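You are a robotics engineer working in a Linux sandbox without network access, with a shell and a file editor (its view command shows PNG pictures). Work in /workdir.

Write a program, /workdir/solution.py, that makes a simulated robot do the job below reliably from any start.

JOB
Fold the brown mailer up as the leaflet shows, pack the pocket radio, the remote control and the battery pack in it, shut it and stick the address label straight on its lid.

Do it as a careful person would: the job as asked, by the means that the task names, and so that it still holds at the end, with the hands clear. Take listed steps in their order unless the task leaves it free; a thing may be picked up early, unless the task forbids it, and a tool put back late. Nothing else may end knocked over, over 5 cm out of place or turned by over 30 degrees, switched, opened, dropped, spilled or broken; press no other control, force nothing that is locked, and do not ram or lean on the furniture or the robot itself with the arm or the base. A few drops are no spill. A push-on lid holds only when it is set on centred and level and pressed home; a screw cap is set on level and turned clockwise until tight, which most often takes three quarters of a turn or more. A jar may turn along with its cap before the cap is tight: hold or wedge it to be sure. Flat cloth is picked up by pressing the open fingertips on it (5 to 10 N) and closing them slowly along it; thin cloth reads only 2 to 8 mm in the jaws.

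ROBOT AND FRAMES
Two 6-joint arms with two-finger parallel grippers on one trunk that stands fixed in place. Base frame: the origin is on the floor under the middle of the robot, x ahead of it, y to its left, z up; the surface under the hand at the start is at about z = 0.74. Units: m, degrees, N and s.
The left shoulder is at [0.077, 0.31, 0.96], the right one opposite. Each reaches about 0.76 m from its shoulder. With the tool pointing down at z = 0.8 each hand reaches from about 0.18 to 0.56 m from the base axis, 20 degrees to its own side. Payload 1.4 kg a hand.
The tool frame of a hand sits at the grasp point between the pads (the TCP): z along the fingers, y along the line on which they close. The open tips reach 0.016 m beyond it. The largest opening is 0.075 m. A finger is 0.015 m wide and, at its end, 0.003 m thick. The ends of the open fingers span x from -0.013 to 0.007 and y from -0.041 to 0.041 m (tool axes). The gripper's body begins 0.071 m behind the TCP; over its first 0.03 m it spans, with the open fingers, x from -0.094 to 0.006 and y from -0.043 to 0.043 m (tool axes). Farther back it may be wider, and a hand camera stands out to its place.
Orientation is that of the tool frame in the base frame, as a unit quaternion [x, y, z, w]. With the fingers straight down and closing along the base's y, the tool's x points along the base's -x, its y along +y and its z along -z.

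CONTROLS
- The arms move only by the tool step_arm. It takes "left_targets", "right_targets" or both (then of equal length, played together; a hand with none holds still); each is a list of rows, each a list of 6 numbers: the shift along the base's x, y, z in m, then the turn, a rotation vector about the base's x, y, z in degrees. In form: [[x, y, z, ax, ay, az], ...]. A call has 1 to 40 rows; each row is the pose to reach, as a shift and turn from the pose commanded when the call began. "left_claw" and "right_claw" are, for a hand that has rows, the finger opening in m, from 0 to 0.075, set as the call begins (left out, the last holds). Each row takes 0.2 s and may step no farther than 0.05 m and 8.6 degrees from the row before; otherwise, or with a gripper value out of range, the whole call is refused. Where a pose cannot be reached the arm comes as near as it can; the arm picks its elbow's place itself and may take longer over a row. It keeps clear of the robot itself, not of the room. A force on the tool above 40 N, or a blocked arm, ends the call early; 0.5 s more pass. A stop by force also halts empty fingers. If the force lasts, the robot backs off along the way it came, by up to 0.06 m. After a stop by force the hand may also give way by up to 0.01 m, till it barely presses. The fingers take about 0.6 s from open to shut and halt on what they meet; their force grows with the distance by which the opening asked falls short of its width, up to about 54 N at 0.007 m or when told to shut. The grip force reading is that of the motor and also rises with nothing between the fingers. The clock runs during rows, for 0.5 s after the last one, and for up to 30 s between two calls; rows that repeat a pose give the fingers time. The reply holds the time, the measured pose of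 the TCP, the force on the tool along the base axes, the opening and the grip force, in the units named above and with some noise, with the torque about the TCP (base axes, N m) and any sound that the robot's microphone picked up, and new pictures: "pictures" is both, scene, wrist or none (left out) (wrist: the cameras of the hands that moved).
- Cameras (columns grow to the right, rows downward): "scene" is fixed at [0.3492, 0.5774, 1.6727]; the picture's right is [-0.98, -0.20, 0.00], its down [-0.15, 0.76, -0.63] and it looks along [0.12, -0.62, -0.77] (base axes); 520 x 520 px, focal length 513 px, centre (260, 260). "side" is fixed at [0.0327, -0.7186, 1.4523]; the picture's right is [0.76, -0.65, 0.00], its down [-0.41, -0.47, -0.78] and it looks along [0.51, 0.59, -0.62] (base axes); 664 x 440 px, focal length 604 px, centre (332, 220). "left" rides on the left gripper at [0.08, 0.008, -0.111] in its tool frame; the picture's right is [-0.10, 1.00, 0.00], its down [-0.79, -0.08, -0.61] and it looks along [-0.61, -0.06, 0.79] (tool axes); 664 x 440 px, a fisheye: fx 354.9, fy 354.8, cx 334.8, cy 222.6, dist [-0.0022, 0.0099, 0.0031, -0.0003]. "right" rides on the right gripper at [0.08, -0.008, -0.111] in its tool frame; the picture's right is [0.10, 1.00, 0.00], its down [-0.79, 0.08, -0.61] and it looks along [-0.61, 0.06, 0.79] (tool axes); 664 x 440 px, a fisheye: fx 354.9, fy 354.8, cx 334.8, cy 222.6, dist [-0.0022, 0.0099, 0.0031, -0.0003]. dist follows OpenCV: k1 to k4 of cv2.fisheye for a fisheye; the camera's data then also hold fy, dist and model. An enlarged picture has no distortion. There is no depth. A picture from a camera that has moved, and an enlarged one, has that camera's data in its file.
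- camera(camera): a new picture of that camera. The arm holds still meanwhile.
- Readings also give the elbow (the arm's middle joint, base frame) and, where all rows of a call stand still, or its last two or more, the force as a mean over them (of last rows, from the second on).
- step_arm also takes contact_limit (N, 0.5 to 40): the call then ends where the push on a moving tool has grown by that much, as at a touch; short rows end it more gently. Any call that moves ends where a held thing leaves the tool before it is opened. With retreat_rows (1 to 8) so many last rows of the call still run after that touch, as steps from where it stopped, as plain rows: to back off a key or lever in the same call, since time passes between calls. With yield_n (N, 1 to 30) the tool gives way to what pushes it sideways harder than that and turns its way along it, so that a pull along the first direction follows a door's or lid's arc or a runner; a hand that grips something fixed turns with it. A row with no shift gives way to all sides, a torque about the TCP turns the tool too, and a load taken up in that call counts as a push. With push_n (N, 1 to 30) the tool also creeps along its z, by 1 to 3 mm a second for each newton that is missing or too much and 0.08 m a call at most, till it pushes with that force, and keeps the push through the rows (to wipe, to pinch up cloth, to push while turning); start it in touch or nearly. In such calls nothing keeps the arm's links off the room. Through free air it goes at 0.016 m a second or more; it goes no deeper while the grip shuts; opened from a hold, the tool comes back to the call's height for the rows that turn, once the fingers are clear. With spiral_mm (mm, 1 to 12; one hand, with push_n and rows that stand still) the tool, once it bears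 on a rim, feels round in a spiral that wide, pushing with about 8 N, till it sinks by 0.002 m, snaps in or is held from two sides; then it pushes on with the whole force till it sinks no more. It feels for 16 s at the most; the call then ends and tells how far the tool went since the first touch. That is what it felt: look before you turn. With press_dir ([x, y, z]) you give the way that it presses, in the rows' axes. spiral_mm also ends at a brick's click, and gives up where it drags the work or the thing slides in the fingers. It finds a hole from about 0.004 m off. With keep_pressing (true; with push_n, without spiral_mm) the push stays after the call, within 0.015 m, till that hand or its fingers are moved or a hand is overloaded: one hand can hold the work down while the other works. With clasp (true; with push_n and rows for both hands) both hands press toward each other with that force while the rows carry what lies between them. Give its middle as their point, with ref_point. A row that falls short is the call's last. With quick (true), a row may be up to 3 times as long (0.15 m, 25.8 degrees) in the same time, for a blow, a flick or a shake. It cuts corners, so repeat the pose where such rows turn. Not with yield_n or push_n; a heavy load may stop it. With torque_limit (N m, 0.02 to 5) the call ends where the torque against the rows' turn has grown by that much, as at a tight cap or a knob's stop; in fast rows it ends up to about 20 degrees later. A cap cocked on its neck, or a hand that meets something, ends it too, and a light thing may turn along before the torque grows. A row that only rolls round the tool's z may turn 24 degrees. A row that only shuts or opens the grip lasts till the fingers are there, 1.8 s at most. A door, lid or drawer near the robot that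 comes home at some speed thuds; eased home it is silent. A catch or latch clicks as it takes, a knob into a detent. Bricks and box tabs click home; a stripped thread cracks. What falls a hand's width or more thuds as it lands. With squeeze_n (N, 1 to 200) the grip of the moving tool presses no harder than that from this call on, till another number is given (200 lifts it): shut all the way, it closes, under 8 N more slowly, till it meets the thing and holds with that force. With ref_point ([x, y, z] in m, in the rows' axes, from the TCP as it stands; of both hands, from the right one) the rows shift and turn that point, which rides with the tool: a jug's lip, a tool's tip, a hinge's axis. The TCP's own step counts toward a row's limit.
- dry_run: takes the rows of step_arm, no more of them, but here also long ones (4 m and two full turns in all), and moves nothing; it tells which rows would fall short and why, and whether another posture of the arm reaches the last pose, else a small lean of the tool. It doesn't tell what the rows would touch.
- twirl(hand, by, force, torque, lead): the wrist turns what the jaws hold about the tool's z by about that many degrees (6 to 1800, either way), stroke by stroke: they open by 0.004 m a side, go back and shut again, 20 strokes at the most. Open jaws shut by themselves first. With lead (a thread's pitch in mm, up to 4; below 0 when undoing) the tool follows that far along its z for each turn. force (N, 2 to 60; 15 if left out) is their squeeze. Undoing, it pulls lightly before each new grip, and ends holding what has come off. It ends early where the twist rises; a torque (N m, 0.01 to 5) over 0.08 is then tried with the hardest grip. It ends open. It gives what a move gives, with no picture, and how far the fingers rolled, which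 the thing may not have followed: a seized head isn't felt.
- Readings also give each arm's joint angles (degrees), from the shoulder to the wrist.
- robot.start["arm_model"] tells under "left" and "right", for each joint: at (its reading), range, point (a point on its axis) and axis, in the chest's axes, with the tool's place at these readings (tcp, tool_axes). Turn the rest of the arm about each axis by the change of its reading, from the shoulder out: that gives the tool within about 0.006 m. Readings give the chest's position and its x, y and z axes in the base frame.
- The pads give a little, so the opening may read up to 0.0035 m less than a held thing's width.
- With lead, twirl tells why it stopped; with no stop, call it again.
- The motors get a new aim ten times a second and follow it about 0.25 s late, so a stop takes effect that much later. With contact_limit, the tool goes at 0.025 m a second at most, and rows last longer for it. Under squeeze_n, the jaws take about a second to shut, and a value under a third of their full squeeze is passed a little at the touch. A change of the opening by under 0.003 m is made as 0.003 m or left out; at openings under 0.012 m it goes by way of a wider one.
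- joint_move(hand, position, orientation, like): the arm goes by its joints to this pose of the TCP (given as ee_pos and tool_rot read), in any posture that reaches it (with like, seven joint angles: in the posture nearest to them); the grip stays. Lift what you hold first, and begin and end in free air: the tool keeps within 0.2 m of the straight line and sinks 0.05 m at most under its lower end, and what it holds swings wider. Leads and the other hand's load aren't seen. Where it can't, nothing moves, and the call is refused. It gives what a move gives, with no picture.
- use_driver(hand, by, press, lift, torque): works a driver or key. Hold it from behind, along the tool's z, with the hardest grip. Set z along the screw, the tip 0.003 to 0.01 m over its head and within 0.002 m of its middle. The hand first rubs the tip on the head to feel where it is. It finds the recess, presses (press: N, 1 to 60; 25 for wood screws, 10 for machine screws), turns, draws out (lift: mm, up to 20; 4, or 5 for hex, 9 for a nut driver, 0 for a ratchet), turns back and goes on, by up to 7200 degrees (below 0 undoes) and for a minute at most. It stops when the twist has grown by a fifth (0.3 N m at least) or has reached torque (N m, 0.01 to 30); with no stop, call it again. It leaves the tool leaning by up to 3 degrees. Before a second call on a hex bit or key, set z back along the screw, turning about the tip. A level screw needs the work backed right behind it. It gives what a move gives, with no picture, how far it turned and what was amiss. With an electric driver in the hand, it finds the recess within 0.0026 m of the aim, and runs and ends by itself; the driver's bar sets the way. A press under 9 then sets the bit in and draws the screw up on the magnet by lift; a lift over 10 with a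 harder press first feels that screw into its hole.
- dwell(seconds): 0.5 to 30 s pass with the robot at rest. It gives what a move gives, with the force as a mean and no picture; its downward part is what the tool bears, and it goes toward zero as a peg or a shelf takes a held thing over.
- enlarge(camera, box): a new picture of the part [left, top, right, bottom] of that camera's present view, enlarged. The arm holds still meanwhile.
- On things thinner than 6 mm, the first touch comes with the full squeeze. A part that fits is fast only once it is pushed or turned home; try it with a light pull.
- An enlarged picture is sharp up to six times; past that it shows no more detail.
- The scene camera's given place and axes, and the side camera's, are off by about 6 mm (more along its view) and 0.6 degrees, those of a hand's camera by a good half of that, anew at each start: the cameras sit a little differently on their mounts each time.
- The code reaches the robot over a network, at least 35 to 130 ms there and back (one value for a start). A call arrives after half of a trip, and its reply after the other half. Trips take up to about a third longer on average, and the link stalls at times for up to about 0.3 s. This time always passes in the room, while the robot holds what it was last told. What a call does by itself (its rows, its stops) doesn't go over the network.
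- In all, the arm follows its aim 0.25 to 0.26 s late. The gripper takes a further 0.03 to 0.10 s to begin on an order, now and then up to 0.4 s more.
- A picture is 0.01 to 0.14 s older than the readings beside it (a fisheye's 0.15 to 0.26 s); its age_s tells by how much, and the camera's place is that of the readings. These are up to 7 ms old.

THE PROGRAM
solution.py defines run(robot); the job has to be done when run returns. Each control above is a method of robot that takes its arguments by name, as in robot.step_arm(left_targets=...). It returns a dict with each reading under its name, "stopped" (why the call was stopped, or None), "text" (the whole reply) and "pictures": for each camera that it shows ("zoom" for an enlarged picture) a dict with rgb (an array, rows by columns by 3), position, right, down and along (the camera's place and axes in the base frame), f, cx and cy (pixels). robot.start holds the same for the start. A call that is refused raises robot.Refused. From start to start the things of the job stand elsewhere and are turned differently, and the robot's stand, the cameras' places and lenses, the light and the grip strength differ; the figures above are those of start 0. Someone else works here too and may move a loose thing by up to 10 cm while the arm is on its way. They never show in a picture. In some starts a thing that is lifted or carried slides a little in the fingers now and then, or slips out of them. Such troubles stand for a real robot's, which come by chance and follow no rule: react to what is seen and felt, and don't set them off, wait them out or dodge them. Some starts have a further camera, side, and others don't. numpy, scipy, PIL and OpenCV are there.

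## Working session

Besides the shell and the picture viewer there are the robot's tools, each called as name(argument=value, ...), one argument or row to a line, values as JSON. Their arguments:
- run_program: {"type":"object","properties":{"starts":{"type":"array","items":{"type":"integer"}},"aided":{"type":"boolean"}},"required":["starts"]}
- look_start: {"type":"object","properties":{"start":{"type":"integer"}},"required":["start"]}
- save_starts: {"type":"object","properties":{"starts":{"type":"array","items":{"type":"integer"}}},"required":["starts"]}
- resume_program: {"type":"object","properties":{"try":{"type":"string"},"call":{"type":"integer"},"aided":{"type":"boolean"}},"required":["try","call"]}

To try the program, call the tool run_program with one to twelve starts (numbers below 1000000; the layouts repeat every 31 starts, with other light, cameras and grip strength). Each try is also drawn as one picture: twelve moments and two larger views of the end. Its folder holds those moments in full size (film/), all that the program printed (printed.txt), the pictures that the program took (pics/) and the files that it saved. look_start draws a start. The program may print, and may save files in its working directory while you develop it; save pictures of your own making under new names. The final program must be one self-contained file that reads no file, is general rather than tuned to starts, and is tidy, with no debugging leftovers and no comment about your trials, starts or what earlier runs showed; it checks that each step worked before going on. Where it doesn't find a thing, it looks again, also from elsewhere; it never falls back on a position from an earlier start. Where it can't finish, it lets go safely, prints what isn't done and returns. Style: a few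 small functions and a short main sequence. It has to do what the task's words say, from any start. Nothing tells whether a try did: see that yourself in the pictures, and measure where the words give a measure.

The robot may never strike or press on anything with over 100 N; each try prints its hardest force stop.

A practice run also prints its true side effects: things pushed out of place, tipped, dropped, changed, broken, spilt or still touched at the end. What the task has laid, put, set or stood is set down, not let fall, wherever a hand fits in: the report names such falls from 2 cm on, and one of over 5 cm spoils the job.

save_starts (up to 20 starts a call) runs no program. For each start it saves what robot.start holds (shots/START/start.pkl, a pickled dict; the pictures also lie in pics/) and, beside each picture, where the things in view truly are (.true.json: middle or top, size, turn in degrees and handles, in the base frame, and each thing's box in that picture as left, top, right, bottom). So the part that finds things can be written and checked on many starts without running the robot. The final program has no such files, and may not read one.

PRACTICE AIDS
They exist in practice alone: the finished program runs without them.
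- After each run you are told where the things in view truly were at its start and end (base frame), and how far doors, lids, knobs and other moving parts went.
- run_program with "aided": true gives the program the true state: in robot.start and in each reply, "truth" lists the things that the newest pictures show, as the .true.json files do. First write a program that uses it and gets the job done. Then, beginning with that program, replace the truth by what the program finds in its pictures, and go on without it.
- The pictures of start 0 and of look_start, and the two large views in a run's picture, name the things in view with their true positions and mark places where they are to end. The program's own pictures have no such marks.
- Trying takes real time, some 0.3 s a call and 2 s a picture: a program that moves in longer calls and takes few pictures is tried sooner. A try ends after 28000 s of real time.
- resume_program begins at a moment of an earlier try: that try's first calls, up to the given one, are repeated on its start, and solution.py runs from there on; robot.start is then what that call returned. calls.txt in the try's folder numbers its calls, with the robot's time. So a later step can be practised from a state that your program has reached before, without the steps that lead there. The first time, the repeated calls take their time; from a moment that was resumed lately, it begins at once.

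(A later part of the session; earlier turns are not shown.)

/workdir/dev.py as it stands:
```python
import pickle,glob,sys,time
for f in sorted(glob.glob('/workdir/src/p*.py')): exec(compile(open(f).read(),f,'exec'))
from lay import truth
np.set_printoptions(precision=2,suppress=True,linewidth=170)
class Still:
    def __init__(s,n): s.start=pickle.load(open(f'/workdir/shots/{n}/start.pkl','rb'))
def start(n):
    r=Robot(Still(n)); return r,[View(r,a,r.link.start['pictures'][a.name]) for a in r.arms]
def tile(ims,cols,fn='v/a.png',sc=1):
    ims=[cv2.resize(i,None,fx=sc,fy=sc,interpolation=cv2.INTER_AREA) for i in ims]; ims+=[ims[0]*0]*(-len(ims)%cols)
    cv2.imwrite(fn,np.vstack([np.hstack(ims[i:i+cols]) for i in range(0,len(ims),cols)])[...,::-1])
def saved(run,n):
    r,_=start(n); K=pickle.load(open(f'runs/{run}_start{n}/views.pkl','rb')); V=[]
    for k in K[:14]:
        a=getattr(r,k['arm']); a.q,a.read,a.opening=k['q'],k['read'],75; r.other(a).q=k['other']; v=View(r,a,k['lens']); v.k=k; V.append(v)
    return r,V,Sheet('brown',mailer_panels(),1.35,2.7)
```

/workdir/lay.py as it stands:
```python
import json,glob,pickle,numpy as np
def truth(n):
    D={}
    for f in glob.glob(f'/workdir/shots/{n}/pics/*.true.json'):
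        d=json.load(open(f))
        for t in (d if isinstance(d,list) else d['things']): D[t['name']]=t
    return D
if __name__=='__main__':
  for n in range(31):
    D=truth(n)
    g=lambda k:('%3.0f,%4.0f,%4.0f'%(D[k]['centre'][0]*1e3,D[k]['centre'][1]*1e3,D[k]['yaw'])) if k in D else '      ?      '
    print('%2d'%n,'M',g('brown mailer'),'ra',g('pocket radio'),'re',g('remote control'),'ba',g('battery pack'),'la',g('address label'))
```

```bash
cd /workdir && ls && wc -l src/*.py dv/*.py dev.py && cat b
```

```text
O.pkl
b
cal.py
cal2.py
coll.py
dev.py
dry.py
dv
exp
force.py
geo.py
lay.py
mk
mont.py
pics
rect.py
runs
shots
solution.py
src
start0
summ.py
t.py
top.py
v
  313 src/p1_arms.py
  267 src/p2_eyes.py
   94 src/p3_survey.py
  121 src/p4_job.py
  230 src/p5_walls.py
    3 src/p9_main.py
   13 dv/base.py
   15 dv/cal.py
   16 dev.py
 1072 total
#!/bin/bash
# ./b        -> final solution.py ;  ./b NAME -> with dv/base.py and dv/NAME.py appended
cd /workdir; cat src/p*.py > solution.py
if [ -n "$1" ]; then cat dv/base.py dv/$1.py >> solution.py; fi
python3 -m pyflakes solution.py 2>/dev/null | grep -v "redefinition\|unused" | head; python3 -c "import ast;ast.parse(open('solution.py').read())"; wc -l solution.py
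```

```bash
cd /workdir && cat src/p1_arms.py
```

```text
"""Fold a mailer, pack three things in it, shut it and stick the label on.

Lengths are in mm, angles in degrees, forces in N. The mailer's own frame has
X to the robot's right, Y toward the lid and its origin under the middle of the base.
"""
from collections import namedtuple
from itertools import product

import cv2
import numpy as np
from scipy.optimize import least_squares
from scipy.spatial.transform import Rotation

TABLE = 740.0
X, Y, Z = np.eye(3)


class Trouble(Exception):
    """A move or a step did not go as planned."""


# ---------------------------------------------------------------- geometry

def sin(a):
    return np.sin(np.radians(a))


def cos(a):
    return np.cos(np.radians(a))


def vec(*v):
    return np.array(v, float)


def rot(v):
    return Rotation.from_rotvec(v, degrees=True).as_matrix()


def turn_of(R):
    return Rotation.from_matrix(R).as_rotvec(degrees=True)


def spin(axis, a):
    """Rotation by a about the coordinate axis 0, 1 or 2."""
    R, i, j = np.eye(3), (axis + 1) % 3, (axis + 2) % 3
    R[i, i] = R[j, j] = cos(a)
    R[j, i], R[i, j] = sin(a), -sin(a)
    return R


def axes(z, y):
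    """Tool axes with the fingers along z, closing as nearly along y as they can."""
    z = z / np.linalg.norm(z)
    x = np.cross(y, z)
    x /= np.linalg.norm(x)
    return np.c_[x, np.cross(z, x), z]


def closing_x(side, lean=0, pitch=0):
    """Fingers close along X, camera toward the robot; the hand leans out to its side."""
    return spin(1, side * lean) @ axes(-Z, -X) @ spin(1, pitch)


def closing_y(side, roll=0, pitch=0):
    """Fingers close along Y, camera toward the side; the hand rolls back to the robot."""
    return spin(0, roll) @ axes(-Z, -side * Y) @ spin(1, pitch)


def pointing(side, slant, bearing, y):
    """Fingers slanting toward a bearing: 0 is inward from that side, 90 is along Y."""
    return axes(vec(-side * sin(slant) * cos(bearing), sin(slant) * sin(bearing), -cos(slant)), y)


class Aim(namedtuple("Aim", "tip axes load")):
    """Place of the fingertips' middle, the tool's axes, and the force and torque to exert."""

    def slack(self):
        return self._replace(load=np.zeros(6))

    def shifted(self, by):
        return Aim(self.tip + by, self.axes, np.zeros(6))


class Place:
    """A frame that lies level, at a point of the base frame."""

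    def __init__(self, x, y, yaw, z=TABLE):
        self.pose, self.origin, self.axes = vec(x, y, yaw), vec(x, y, z), spin(2, yaw)

    def base(self, points):
        return np.asarray(points) @ self.axes.T + self.origin

    def local(self, points):
        return (np.asarray(points) - self.origin) @ self.axes

    def aim(self, point, tool, force=(0, 0, 0), torque=(0, 0, 0), at=(0, 0, 0)):
        """Aim that puts the tool's point `at` on `point` and exerts the load there."""
        R, force = self.axes @ tool, self.axes @ force
        lever = R @ at
        torque = self.axes @ torque + np.cross(lever, force) / 1e3
        return Aim(self.base(point) - lever, R, np.r_[force, torque])


# ---------------------------------------------------------------- arms

JOINT_RANGE = np.array([[-148, 173], [-88, 118], [2, 175], [-88, 88], [2, 178], [-118, 118]])
STIFFNESS = vec(80, 80, 80, 20, 12, 10)           # N m / rad
FRICTION = vec(.41, .6, .48, .35, .4, .3)         # how far a link trails its command
PLAY = vec(.19, 0, 0, 0, 0, 0)                    # the part of that which the readings miss
SAG = vec(0, .2, .15, 2.85, 0, 0)                 # unread bending under the arm's weight
UPPER, FORE, WRIST, CRANK = 264.0, 252.2, 73.9, 13.76
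HAND = vec(44.4, 0, 182.2)                        # from the wrist to the fingertips
TIP = vec(0, 0, 16)                               # from the TCP to the fingertips


def weight(q):
    """Relative load of gravity on each joint."""
    wrist = sin(q[1] + q[2] + q[3]) * (.07 + .1 * sin(q[4]))
    elbow = wrist + .45 * sin(q[1] + q[2] - CRANK)
    return vec(0, elbow + .75 * sin(q[1]), elbow, wrist, 0, 0)


class Arm:
    """One arm: its kinematics, its calibration and what it was last told."""

    def __init__(self, name, start):
        self.name, self.side = name, 1 if name == "right" else -1
        self.shoulder = vec(60, -300 * self.side, 960)
        self.offset, self.shift, self.sag = np.zeros(6), np.zeros(3), SAG
        self.mounting, self.lead = np.zeros(6), np.zeros(6)
        self.take(start)
        self.forget()

    def take(self, reply):
        R = Rotation.from_quat(reply[self.name + "_tool_rot"]).as_matrix()
        self.read = np.array(reply[self.name + "_ee_pos"]) * 1e3 + R @ TIP, R
        self.q = self.inverse(*self.read) - PLAY * self.lead / FRICTION
        self.opening = reply[self.name + "_opening"] * 1e3
        self.strain = np.linalg.norm(reply[self.name + "_ft_force"])

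    def forget(self):
        """Start afresh from the pose that is read."""
        self.told, self.lead = self.read, np.zeros(6)
        self.aim = Aim(*self.pose(), np.zeros(6))

    def links(self, q):
        """Origins and axes of the shoulder, elbow, forearm's end, wrist and fingertips."""
        R = spin(2, self.side * q[0])
        chain = [(self.shoulder + 20 * R[:, 0], R)]
        for angle, length in ((q[1], UPPER), (q[2] - CRANK, FORE), (q[3] + CRANK, WRIST)):
            R = R @ spin(1, angle)
            chain.append((chain[-1][0] + length * R[:, 2], R))
        R = R @ spin(0, self.side * (q[4] - 90)) @ spin(2, self.side * q[5])
        return chain + [(chain[-1][0] + R @ HAND, R)]

    def inverse(self, tip, R):
        """Joint angles for a pose; not numbers where the arm is too short."""
        w, z = tip - R @ HAND - self.shoulder, R[:, 2]
        azimuth = np.degrees(np.arctan2(w[1], w[0]))
        out, across = spin(2, azimuth).T[:2]
        pitch = np.degrees(np.arctan2(z @ out, z[2])) % 360
        a, c = w @ out - 20 - WRIST * sin(pitch), w[2] - WRIST * cos(pitch)
        k = (a * a + c * c - UPPER ** 2 - FORE ** 2) / (2 * UPPER * FORE)
        if abs(k) > 1:
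            return np.full(6, np.nan)
        bend = np.degrees(np.arccos(k))
        lift = np.degrees(np.arctan2(a, c) - np.arctan2(FORE * sin(bend), UPPER + FORE * k))
        y = np.cross(sin(pitch) * Z - cos(pitch) * out, z)
        roll = np.degrees(np.arctan2(R[:, 1] @ np.cross(z, y), R[:, 1] @ y))
        swing = 90 - self.side * np.degrees(np.arcsin(z @ across))
        return vec(self.side * azimuth, lift, bend + CRANK, pitch - lift - bend - CRANK, swing, self.side * roll)

    def bent(self, q):
        return q + self.offset + self.sag * weight(q)

    def pose(self, q=None):
        """True pose of the fingertips at these readings."""
        tip, R = self.links(self.bent(self.q if q is None else q))[-1]
        return tip + self.shift, R

    def point(self, at=(0, 0, 0)):
        tip, R = self.pose()
        return tip + R @ at

    def joints(self, aim):
        """Readings at which the fingertips are truly at the aim."""
        q = self.inverse(aim.tip - self.shift, aim.axes) - self.offset
        return q - self.sag * weight(q)

    def margin(self, *aims):
        """How far the joints stay from their limits, and the elbow from straight."""
        q = np.array([self.joints(aim) for aim in aims])
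        room = np.min([q - JOINT_RANGE[:, 0], JOINT_RANGE[:, 1] - q, np.tile(q[:, 2:3] - 20, 6)])
        return -99 if np.isnan(room) else room

    def jacobian(self, q):
        """Motion of the fingertips (m, rad) per radian of each joint."""
        shoulder, elbow, forearm, wrist, (tip, R) = self.links(q)
        hinge = shoulder[1][:, 1]
        lines = ((self.shoulder, self.side * Z), (shoulder[0], hinge), (elbow[0], hinge), (forearm[0], hinge),
                 (wrist[0], self.side * wrist[1][:, 0]), (wrist[0], self.side * R[:, 2]))
        return np.array([np.r_[np.cross(axis, tip - point) / 1e3, axis] for point, axis in lines]).T

    def force(self):
        """Force that the fingertips exert, from how far the soft joints give."""
        give = np.radians(self.inverse(*self.told) - self.q - .7 * self.lead)
        scale = 1 / (FRICTION * STIFFNESS)
        return np.linalg.lstsq(self.jacobian(self.q)[:3].T * scale[:, None], STIFFNESS * give * scale, rcond=None)[0]

    def command(self, aim):
        """Pose to tell the arm so that, for all its friction and give, it meets the aim."""
        if self.margin(aim) < .5:
            raise Trouble(f"the {self.name} arm can't reach {aim.tip.round()}")
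        q = self.joints(aim)
        self.lead = np.clip(self.lead + 3 * (q - self.joints(self.aim)), -FRICTION, FRICTION)
        self.aim = aim
        return self.links(q + self.lead + np.degrees(self.jacobian(q).T @ aim.load / STIFFNESS))[-1]


def row_count(a, b, step, turn):
    sizes = (np.linalg.norm(b.tip - a.tip) / step, np.linalg.norm(turn_of(b.axes @ a.axes.T)) / turn,
             np.linalg.norm(b.load - a.load) / 5, 1)
    return int(np.ceil(max(sizes) - 1e-6))


def blend(a, b, t):
    return Aim(a.tip + t * (b.tip - a.tip), rot(t * turn_of(b.axes @ a.axes.T)) @ a.axes,
               a.load + t * (b.load - a.load))


def row(start, pose):
    """A row of step_arm: the TCP's shift and turn from one pose of the fingertips to another."""
    shift = pose[0] - pose[1] @ TIP - start[0] + start[1] @ TIP
    return [*map(float, shift / 1e3), *map(float, turn_of(pose[1] @ start[1].T))]


class Robot:
    """Both arms, moved together along lists of aims."""

    def __init__(self, link):
        self.link, self.clicks = link, 0
        self.left, self.right = self.arms = Arm("left", link.start), Arm("right", link.start)

    def other(self, arm):
        return self.left if arm is self.right else self.right

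    def move(self, paths, claw=None, squeeze=None, step=36, turn=7, rest=0):
        """Run each arm through its aims, in step; claw is an opening, or one for each arm."""
        rows = {arm: [] for arm in paths}
        for i in range(max(map(len, paths.values()))):
            legs = {arm: (rows[arm][-1] if rows[arm] else arm.aim, path[min(i, len(path) - 1)])
                    for arm, path in paths.items()}
            n = max(row_count(*leg, step, turn) for leg in legs.values())
            for arm, leg in legs.items():
                rows[arm] += [blend(*leg, k / n) for k in range(1, n + 1)]
        claws = claw if isinstance(claw, dict) else {} if claw is None else dict.fromkeys(paths, claw)
        options = {arm.name + "_claw": float(np.clip(width, 0, 75)) / 1e3 for arm, width in claws.items()}
        if squeeze:
            options["squeeze_n"] = squeeze
        rows = {arm: path + path[-1:] * rest for arm, path in rows.items()}
        for first in range(0, max(map(len, rows.values())), 40):
            self.play({arm: path[first:first + 40] for arm, path in rows.items()}, options)

    def play(self, rows, options):
        before = {arm: (arm.aim, arm.lead) for arm in rows}
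        try:
            poses = {arm: [arm.command(aim) for aim in path] for arm, path in rows.items()}
            targets = {arm.name + "_targets": [row(arm.told, pose) for pose in poses[arm]] for arm in rows}
            reply = self.link.step_arm(**targets, **options)
        except (Trouble, self.link.Refused) as error:
            for arm in rows:
                arm.aim, arm.lead = before[arm]
            raise Trouble(str(error)) from None
        self.clicks += str(reply.get("heard")).count("click")
        for arm in self.arms:
            arm.take(reply)
        short = [f"{key}: {reply[key]}" for key in reply if "out of reach" in key]
        for arm in rows:
            arm.told = poses[arm][-1]
            if reply["stopped"] or short:
                arm.forget()
        if reply["stopped"] or short:
            raise Trouble(reply["stopped"] or short[0])

    def go(self, arm, *aims, **options):
        self.move({arm: list(aims) or [arm.aim]}, **options)

    def both(self, path, **options):
        self.move({arm: path(arm) for arm in self.arms}, **options)

    def travel(self, goals, **options):
        """Swing arms through free air by their joints, which keeps every pose in reach."""
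        paths = {}
        for arm, goal in goals.items():
            if arm.margin(goal) < .5:
                raise Trouble(f"the {arm.name} arm can't reach {goal.tip.round()}")
        count = max(row_count(arm.aim.slack(), goal, 34, 6.5) for arm, goal in goals.items())
        for arm, goal in goals.items():
            between = np.linspace(arm.joints(arm.aim), arm.joints(goal), count + 1)[1:-1]
            paths[arm] = [Aim(*arm.pose(q), np.zeros(6)) for q in between] + [goal]
        self.move(paths, **{"step": 40, "turn": 7.5, **options})

    def settle(self, *arms, within=1.5):
        """Work off what friction has left of the way to the aim."""
        for _ in range(2):
            off = [arm for arm in arms if np.linalg.norm(arm.pose()[0] - arm.aim.tip) > within]
            if not off:
                return
            for arm in off:
                error = arm.joints(arm.aim) - arm.q
                arm.lead = np.where(abs(error) > .12, np.sign(error) * FRICTION, arm.lead)
            self.move({arm: [arm.aim] for arm in off})
```

```bash
cd /workdir && cat src/p2_eyes.py
```

```text
# ---------------------------------------------------------------- shapes

def rectangle(length, width):
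    return [(a * length / 2, b * width / 2) for a, b in ((-1, -1), (1, -1), (1, 1), (-1, 1))]


def mailer_panels():
    """Each panel's parent, a point and the direction of its hinge, and its outline when flat."""
    def both_halves(half):
        return half + [(-x, y) for x, y in half[::-1]]

    ear = [(95, 57), (142, 57.5), (145, 60), (145, 104), (120, 119), (95, 120)]
    panels = {
        "base": (None, (0, 0), (1, 0), rectangle(196.6, 108)),
        "front": ("base", (0, -54), (-1, 0), both_halves([(3, -112), (7, -114.5), (10, -121.5), (95, -121.5), (95, -54)])),
        "back": ("base", (0, 54), (1, 0), both_halves([(95, 54), (95, 122.2)])),
        "lid": ("back", (0, 122.2), (1, 0), both_halves([(87.3, 122.2), (87.3, 227.4)])),
        "flap": ("lid", (0, 227.4), (1, 0), both_halves([(83, 227.4), (83, 271), (80.5, 280), (74, 286.5), (65, 289)]))}
    right = {
        "front ear": ("front", 95, [(x, -y) for x, y in ear]),
        "back ear": ("back", 95, ear),
        "outer": ("base", 98.3, [(98.3, -55), (166.3, -55), (166.3, 55), (98.3, 55)]),
        "top": ("outer", 166.3, [(166.3, -51.5), (173.1, -51.5), (173.1, 51.5), (166.3, 51.5)]),
        "inner": ("top", 173.1, [(173.1, -51.5), (240, -48.5), (240, 48.5), (173.1, 51.5)]),
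        "wing": ("lid", 87.3, [(87.3, 125), (104, 128.5), (120, 138), (135, 151.5), (147, 168), (147, 199), (87.3, 219.5)])}
    for (name, (parent, hinge, outline)), (word, s) in product(right.items(), (("left", -1), ("right", 1))):
        panels[f"{word} {name}"] = (parent if parent in panels else f"{word} {parent}", (s * hinge, 0), (0, -s),
                                    [(s * x, y) for x, y in outline])
    return panels


class Sheet:
    """Hinged panels of one tint; its state is its place and the angle of each fold."""

    def __init__(self, tint, panels, height, thickness=0.0):
        self.tint, self.panels, self.height, self.thickness = tint, panels, height, thickness
        self.state = dict.fromkeys(["x", "y", "yaw", *panels], 0.0)
        self.doubt = {}
        samples = []
        for k, (*_, outline) in enumerate(panels.values()):
            for a, b in zip(np.array(outline), np.roll(outline, -1, 0)):
                length = np.linalg.norm(b - a)
                samples += [(k, *(a + t * (b - a)), 0, *(b - a) / length, 0)
                            for t in np.linspace(0, 1, int(length / 6) + 2)[:-1]]
        self.owner, self.points, self.along = np.split(np.array(samples), [1, 4], 1)
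        self.owner = self.owner.ravel().astype(int)

    @classmethod
    def plain(cls, tint, length, width, height, thickness=0):
        return cls(tint, {"face": (None, (0, 0), (1, 0), rectangle(length, width))}, height, thickness)

    @property
    def place(self):
        return Place(self.state["x"], self.state["y"], self.state["yaw"])

    def put(self, x, y, yaw):
        self.state.update(x=x, y=y, yaw=yaw)
        return self.place

    def posed(self, state, points=None):
        """Points round all panels in the base frame, with the axes of the panel of each."""
        frames = {None: (spin(2, state["yaw"]), vec(state["x"], state["y"], TABLE + self.height))}
        for name, (parent, hinge, (a, b), _) in self.panels.items():
            R, origin = frames[parent]
            folded = R @ spin(abs(b), (a + b) * state[name])
            frames[name] = folded, origin + (R - folded) @ vec(*hinge, 0)
        R, origin = (np.array([frames[name][i] for name in self.panels])[self.owner] for i in (0, 1))
        return np.einsum("nij,nj->ni", R, self.points if points is None else points) + origin, R

    def draw(self, pixels, shape):
        mask = np.zeros(shape, np.uint8)
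        for k in range(len(self.panels)):
            cv2.fillPoly(mask, [np.round((pixels[self.owner == k] - .5) * 8).astype(np.int32)], 1, shift=3)
        return mask


def block(low, high):
    return np.array(list(product(*zip(low, high))), float)


def hulls(arm, q, opening):
    """Corners of convex parts round an arm: fingers, rail, motor, camera, wrist and forearm."""
    _, elbow, forearm, wrist, hand = arm.links(arm.bent(q))
    finger = np.r_[block((-7, -1, 1), (7, 4, 1)), block((-93, -1, -70), (7, 24, -70))] + Y * opening / 2
    parts = [(hand, finger), (hand, finger * vec(1, -1, 1)), (hand, block((-97, -50, -101), (8, 50, -72))),
             (hand, block((-74, -30, -215), (-14, 30, -100))), (hand, block((-18, -22, -152), (96, 22, -116))),
             (wrist, block((-94, -32, -32), (32, 32, 32))), (forearm, block((-34, -38, -34), (34, 38, 74))),
             (elbow, block((-34, -34, -40), (34, 34, FORE)))]
    return [corners @ R.T + origin + arm.shift for (origin, R), corners in parts]


# ---------------------------------------------------------------- pictures

CHROMA = {"brown": (.145, .23), "red": (.85, .03), "blue": (-.42, -.47)}    # log R/G, log G/B, against the table


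def sample(image, pixels):
    x, y = (pixels - .5).astype(np.float32).reshape(len(pixels), -1, 2).transpose(2, 0, 1)
    return cv2.remap(image, x, y, cv2.INTER_LINEAR).reshape(pixels.shape[:-1])


def disc(radius):
    return cv2.getStructuringElement(cv2.MORPH_ELLIPSE, (2 * int(radius) + 1,) * 2)


class View:
    """A picture from a hand's camera, and where that camera truly was."""

    def __init__(self, robot, arm, picture=None):
        self.lens = picture or robot.link.camera(camera=arm.name)["pictures"][arm.name]
        self.arm, self.q = arm, arm.q
        (tip, R), other = arm.read, robot.other(arm)
        self.mount = (R.T @ (np.array(self.lens["position"]) * 1e3 - tip),
                      R.T @ np.array([self.lens[key] for key in ("right", "down", "along")]).T)
        logs = np.log(cv2.GaussianBlur(self.lens["rgb"].astype(np.float32), (0, 0), .9) + 8)
        self.light, self.chroma = logs.mean(-1), logs[..., :2] - logs[..., 1:]
        grey = (abs(self.chroma - (.03, .06)) < (.1, .11)).all(-1) & (self.light > 4.4)
        self.chroma -= np.median(self.chroma[grey], 0) if grey.any() else 0
        self.in_way = (arm, arm.q, arm.opening, 3), (other, other.q, other.opening, None)
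        self.locate()
        self.hide_arms()

    def hide_arms(self):
        """Mark the pixels that the robot's own parts may cover."""
        self.clear = np.pad(np.ones_like(self.light)[1:-1, 1:-1], 1)
        for arm, q, opening, count in self.in_way:
            for part in hulls(arm, q, opening)[:count]:
                points = np.linspace(part[:, None], part[None], 7).reshape(-1, 3)
                points = points[(points - self.position) @ self.axes[:, 2] > 0]
                if len(points):
                    cv2.fillConvexPoly(self.clear, cv2.convexHull(self.project(points).astype(np.int32)), 0)
        self.clear = cv2.erode(self.clear, disc(6))

    def locate(self):
        tip, R = self.arm.pose(self.q)
        self.position = tip + R @ (self.mount[0] + self.arm.mounting[:3])
        self.axes, self.nudge = R @ rot(self.arm.mounting[3:]) @ self.mount[1], np.zeros(6)

    def project(self, points):
        seen = (points - self.position - self.nudge[:3]) @ (self.axes @ rot(self.nudge[3:]))
        radius = np.linalg.norm(seen[..., :2], axis=-1, keepdims=True) + 1e-9
        angle = np.minimum(np.arctan2(radius, seen[..., 2:]), 1.7)
        angle *= np.polyval([*self.lens["dist"][::-1], 1], angle ** 2)
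        return seen[..., :2] * angle / radius * (self.lens["f"], self.lens["fy"]) + (self.lens["cx"], self.lens["cy"])

    def tint(self, name):
        """How much each pixel looks like that colour, from 0 to 1."""
        if name == "keys":
            return np.clip((cv2.morphologyEx(self.light, cv2.MORPH_CLOSE, disc(10)) - self.light) / .8, 0, 1)
        if name == "white":
            light = cv2.morphologyEx(self.light, cv2.MORPH_CLOSE, disc(5))
            return np.clip((np.exp(light) - 50) / 130, 0, 1) * (1 - self.tint("brown"))
        a, b = vec(*CHROMA[name]) / np.sum(np.square(CHROMA[name]))
        along, across = self.chroma @ np.float32([a, b]), self.chroma @ np.float32([-b, a])
        return np.clip(np.minimum(along, 3.5 - 1.5 * along) - np.maximum(0, 3 * abs(across) - .75), 0, 1)

    def outline(self, sheet, state):
        """Which of a sheet's points lie on its outline here, on which face, and which way is out."""
        points, R = sheet.posed(state)
        pixels = self.project(points)
        out = (self.project(points + np.einsum("nij,nj->ni", R, sheet.along)) - pixels) @ [[0, 1], [-1, 0]]
        size = np.linalg.norm(out, axis=1, keepdims=True)
        out /= size + 1e-9
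        mask = sheet.draw(pixels, self.light.shape).astype(np.float32)
        covered = sample(mask, pixels[:, None] + vec(-7, -3, 3, 7)[:, None] * out[:, None]) > .5
        ahead, behind = covered[:, 2:].any(1), covered[:, :2].any(1)
        picks = (ahead != behind) & (size[:, 0] > .25) & (sample(self.clear, pixels) > .5)
        out[ahead] *= -1
        face = np.sign(((self.project(points + R[..., 2]) - pixels) * out).sum(1))
        return picks, sheet.points + np.outer(face * sheet.thickness / 2, Z), out

    def edges(self, sheet, state, tint, reach):
        """Look across a sheet's outline for where its tint ends."""
        picks, local, out = self.outline(sheet, state)
        pixels = self.project(sheet.posed(state, local)[0])
        steps = np.arange(-reach - 3, reach + 3.1, .5)
        across = pixels[:, None] + steps[:, None] * out[:, None]
        profile = sample(tint, across)
        drop = (profile[:, :-12] - profile[:, 12:] + profile[:, 4:-8] - profile[:, 8:-4]) / 2
        drop *= sample(self.clear, across[:, 6:-6])
        best = np.argmax(drop * (1 - .3 * abs(steps[6:-6]) / (reach + 3)), 1)
        found = picks & (drop.max(1) > .25)
        return found, local, out[found], (pixels + steps[6:-6][best, None] * out)[found], picks.sum()


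def misfit(view, sheet, state, edges):
    found, local, out, pixels, _ = edges
    return ((view.project(sheet.posed(state, local)[0][found]) - pixels) * out).sum(1)


def solve(residual, values, mean, spread, scale):
    """One round of robust least squares with normal priors; returns the values and their doubt."""
    errors = residual(values)
    slopes = np.array([residual(values + 1e-3 * d) - errors for d in np.diag(spread)]).T * 1e3
    step = np.zeros(len(values))
    for _ in range(5):
        weighted = slopes.T * .25 / (1 + ((errors + slopes @ step) / scale) ** 2)
        covariance = np.linalg.inv(weighted @ slopes + np.eye(len(values)))
        step = covariance @ ((mean - values) / spread - weighted @ errors)
    return values + step * spread, np.sqrt(np.diag(covariance)) * spread


def climb(sheet, views, tints, spread):
    """Move each uncertain value to where the sheet covers most of its tint and least else."""
    gains = [((tint - .55) * view.clear)[::2, ::2] for view, tint in zip(views, tints)]

    def cover(state):
        points = sheet.posed(state)[0]
        return sum((gain * sheet.draw(view.project(points) / 2, gain.shape)).sum() for view, gain in zip(views, gains))

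    state = dict(sheet.state)
    for size, name in product((.5, .25, .12), spread):
        if size * spread[name] > 1:
            trials = [{**state, name: state[name] + k * size * spread[name]} for k in range(-4, 5)]
            state = max(trials, key=lambda s: cover(s) - 12 * ((s[name] - sheet.state[name]) / spread[name]) ** 2)
    return state


def fit(sheet, views, spread, loose=(1.5, .35), reaches=(12, 8, 5, 3)):
    """Set a sheet's state by its outline in the views; returns the share of the outline that fits."""
    tints, n = [view.tint(sheet.tint) for view in views], len(spread)
    sizes = np.r_[list(spread.values()), np.tile(np.repeat(loose, 3), len(views))]
    mean = np.r_[[sheet.state[name] for name in spread], np.zeros(6 * len(views))]
    start = climb(sheet, views, tints, spread)
    values = np.r_[[start[name] for name in spread], mean[n:]]

    def apply(values):
        sheet.state.update(zip(spread, map(float, values)))
        for view, nudge in zip(views, values[n:].reshape(-1, 6)):
            view.nudge = nudge

    def residual(values):
        apply(values)
        return np.concatenate([misfit(view, sheet, sheet.state, view.found) for view in views])

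    for reach in reaches:
        apply(values)
        for view, tint in zip(views, tints):
            view.found = view.edges(sheet, sheet.state, tint, reach)
        values, doubts = solve(residual, values, mean, sizes, max(1, reach / 4))
    sheet.doubt.update(zip(spread, doubts))
    return (abs(residual(values)) < 2).sum() / max(20, sum(view.found[-1] for view in views))


def search(sheet, views, low, high, yaws, cell):
    """Put a flat sheet where it best matches a map of its level; returns how well, up to 1."""
    xs, ys = (np.arange(a, b, cell) for a, b in zip(low, high))
    grid = np.stack(np.meshgrid(xs, ys, [TABLE + sheet.height]), -1)[:, :, 0]
    total = count = 0
    for view in views:
        pixels = view.project(grid)
        seen = sample(view.clear, pixels)
        total, count = total + seen * (2 * sample(view.tint(sheet.tint), pixels) - 1), count + seen
    plan = (total / np.maximum(count, 1)).astype(np.float32)
    half = int((np.linalg.norm(sheet.points, axis=1).max() + 12) / cell)
    scores = []
    for yaw in yaws:
        pixels = sheet.posed(dict.fromkeys(sheet.state, 0) | {"yaw": yaw})[0][:, :2] / cell + half + .5
        mask = sheet.draw(pixels, (2 * half + 1,) * 2).astype(np.float32)
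        rim = cv2.dilate(mask, disc(max(2, 8 / cell))) - mask
        match = cv2.filter2D(plan, -1, mask / mask.sum() - rim / rim.sum(), borderType=cv2.BORDER_CONSTANT) / 2
        scores.append((*cv2.minMaxLoc(match)[1::2], yaw))
    score, (i, j), yaw = max(scores)
    sheet.put(xs[i], ys[j], yaw)
    return score
```

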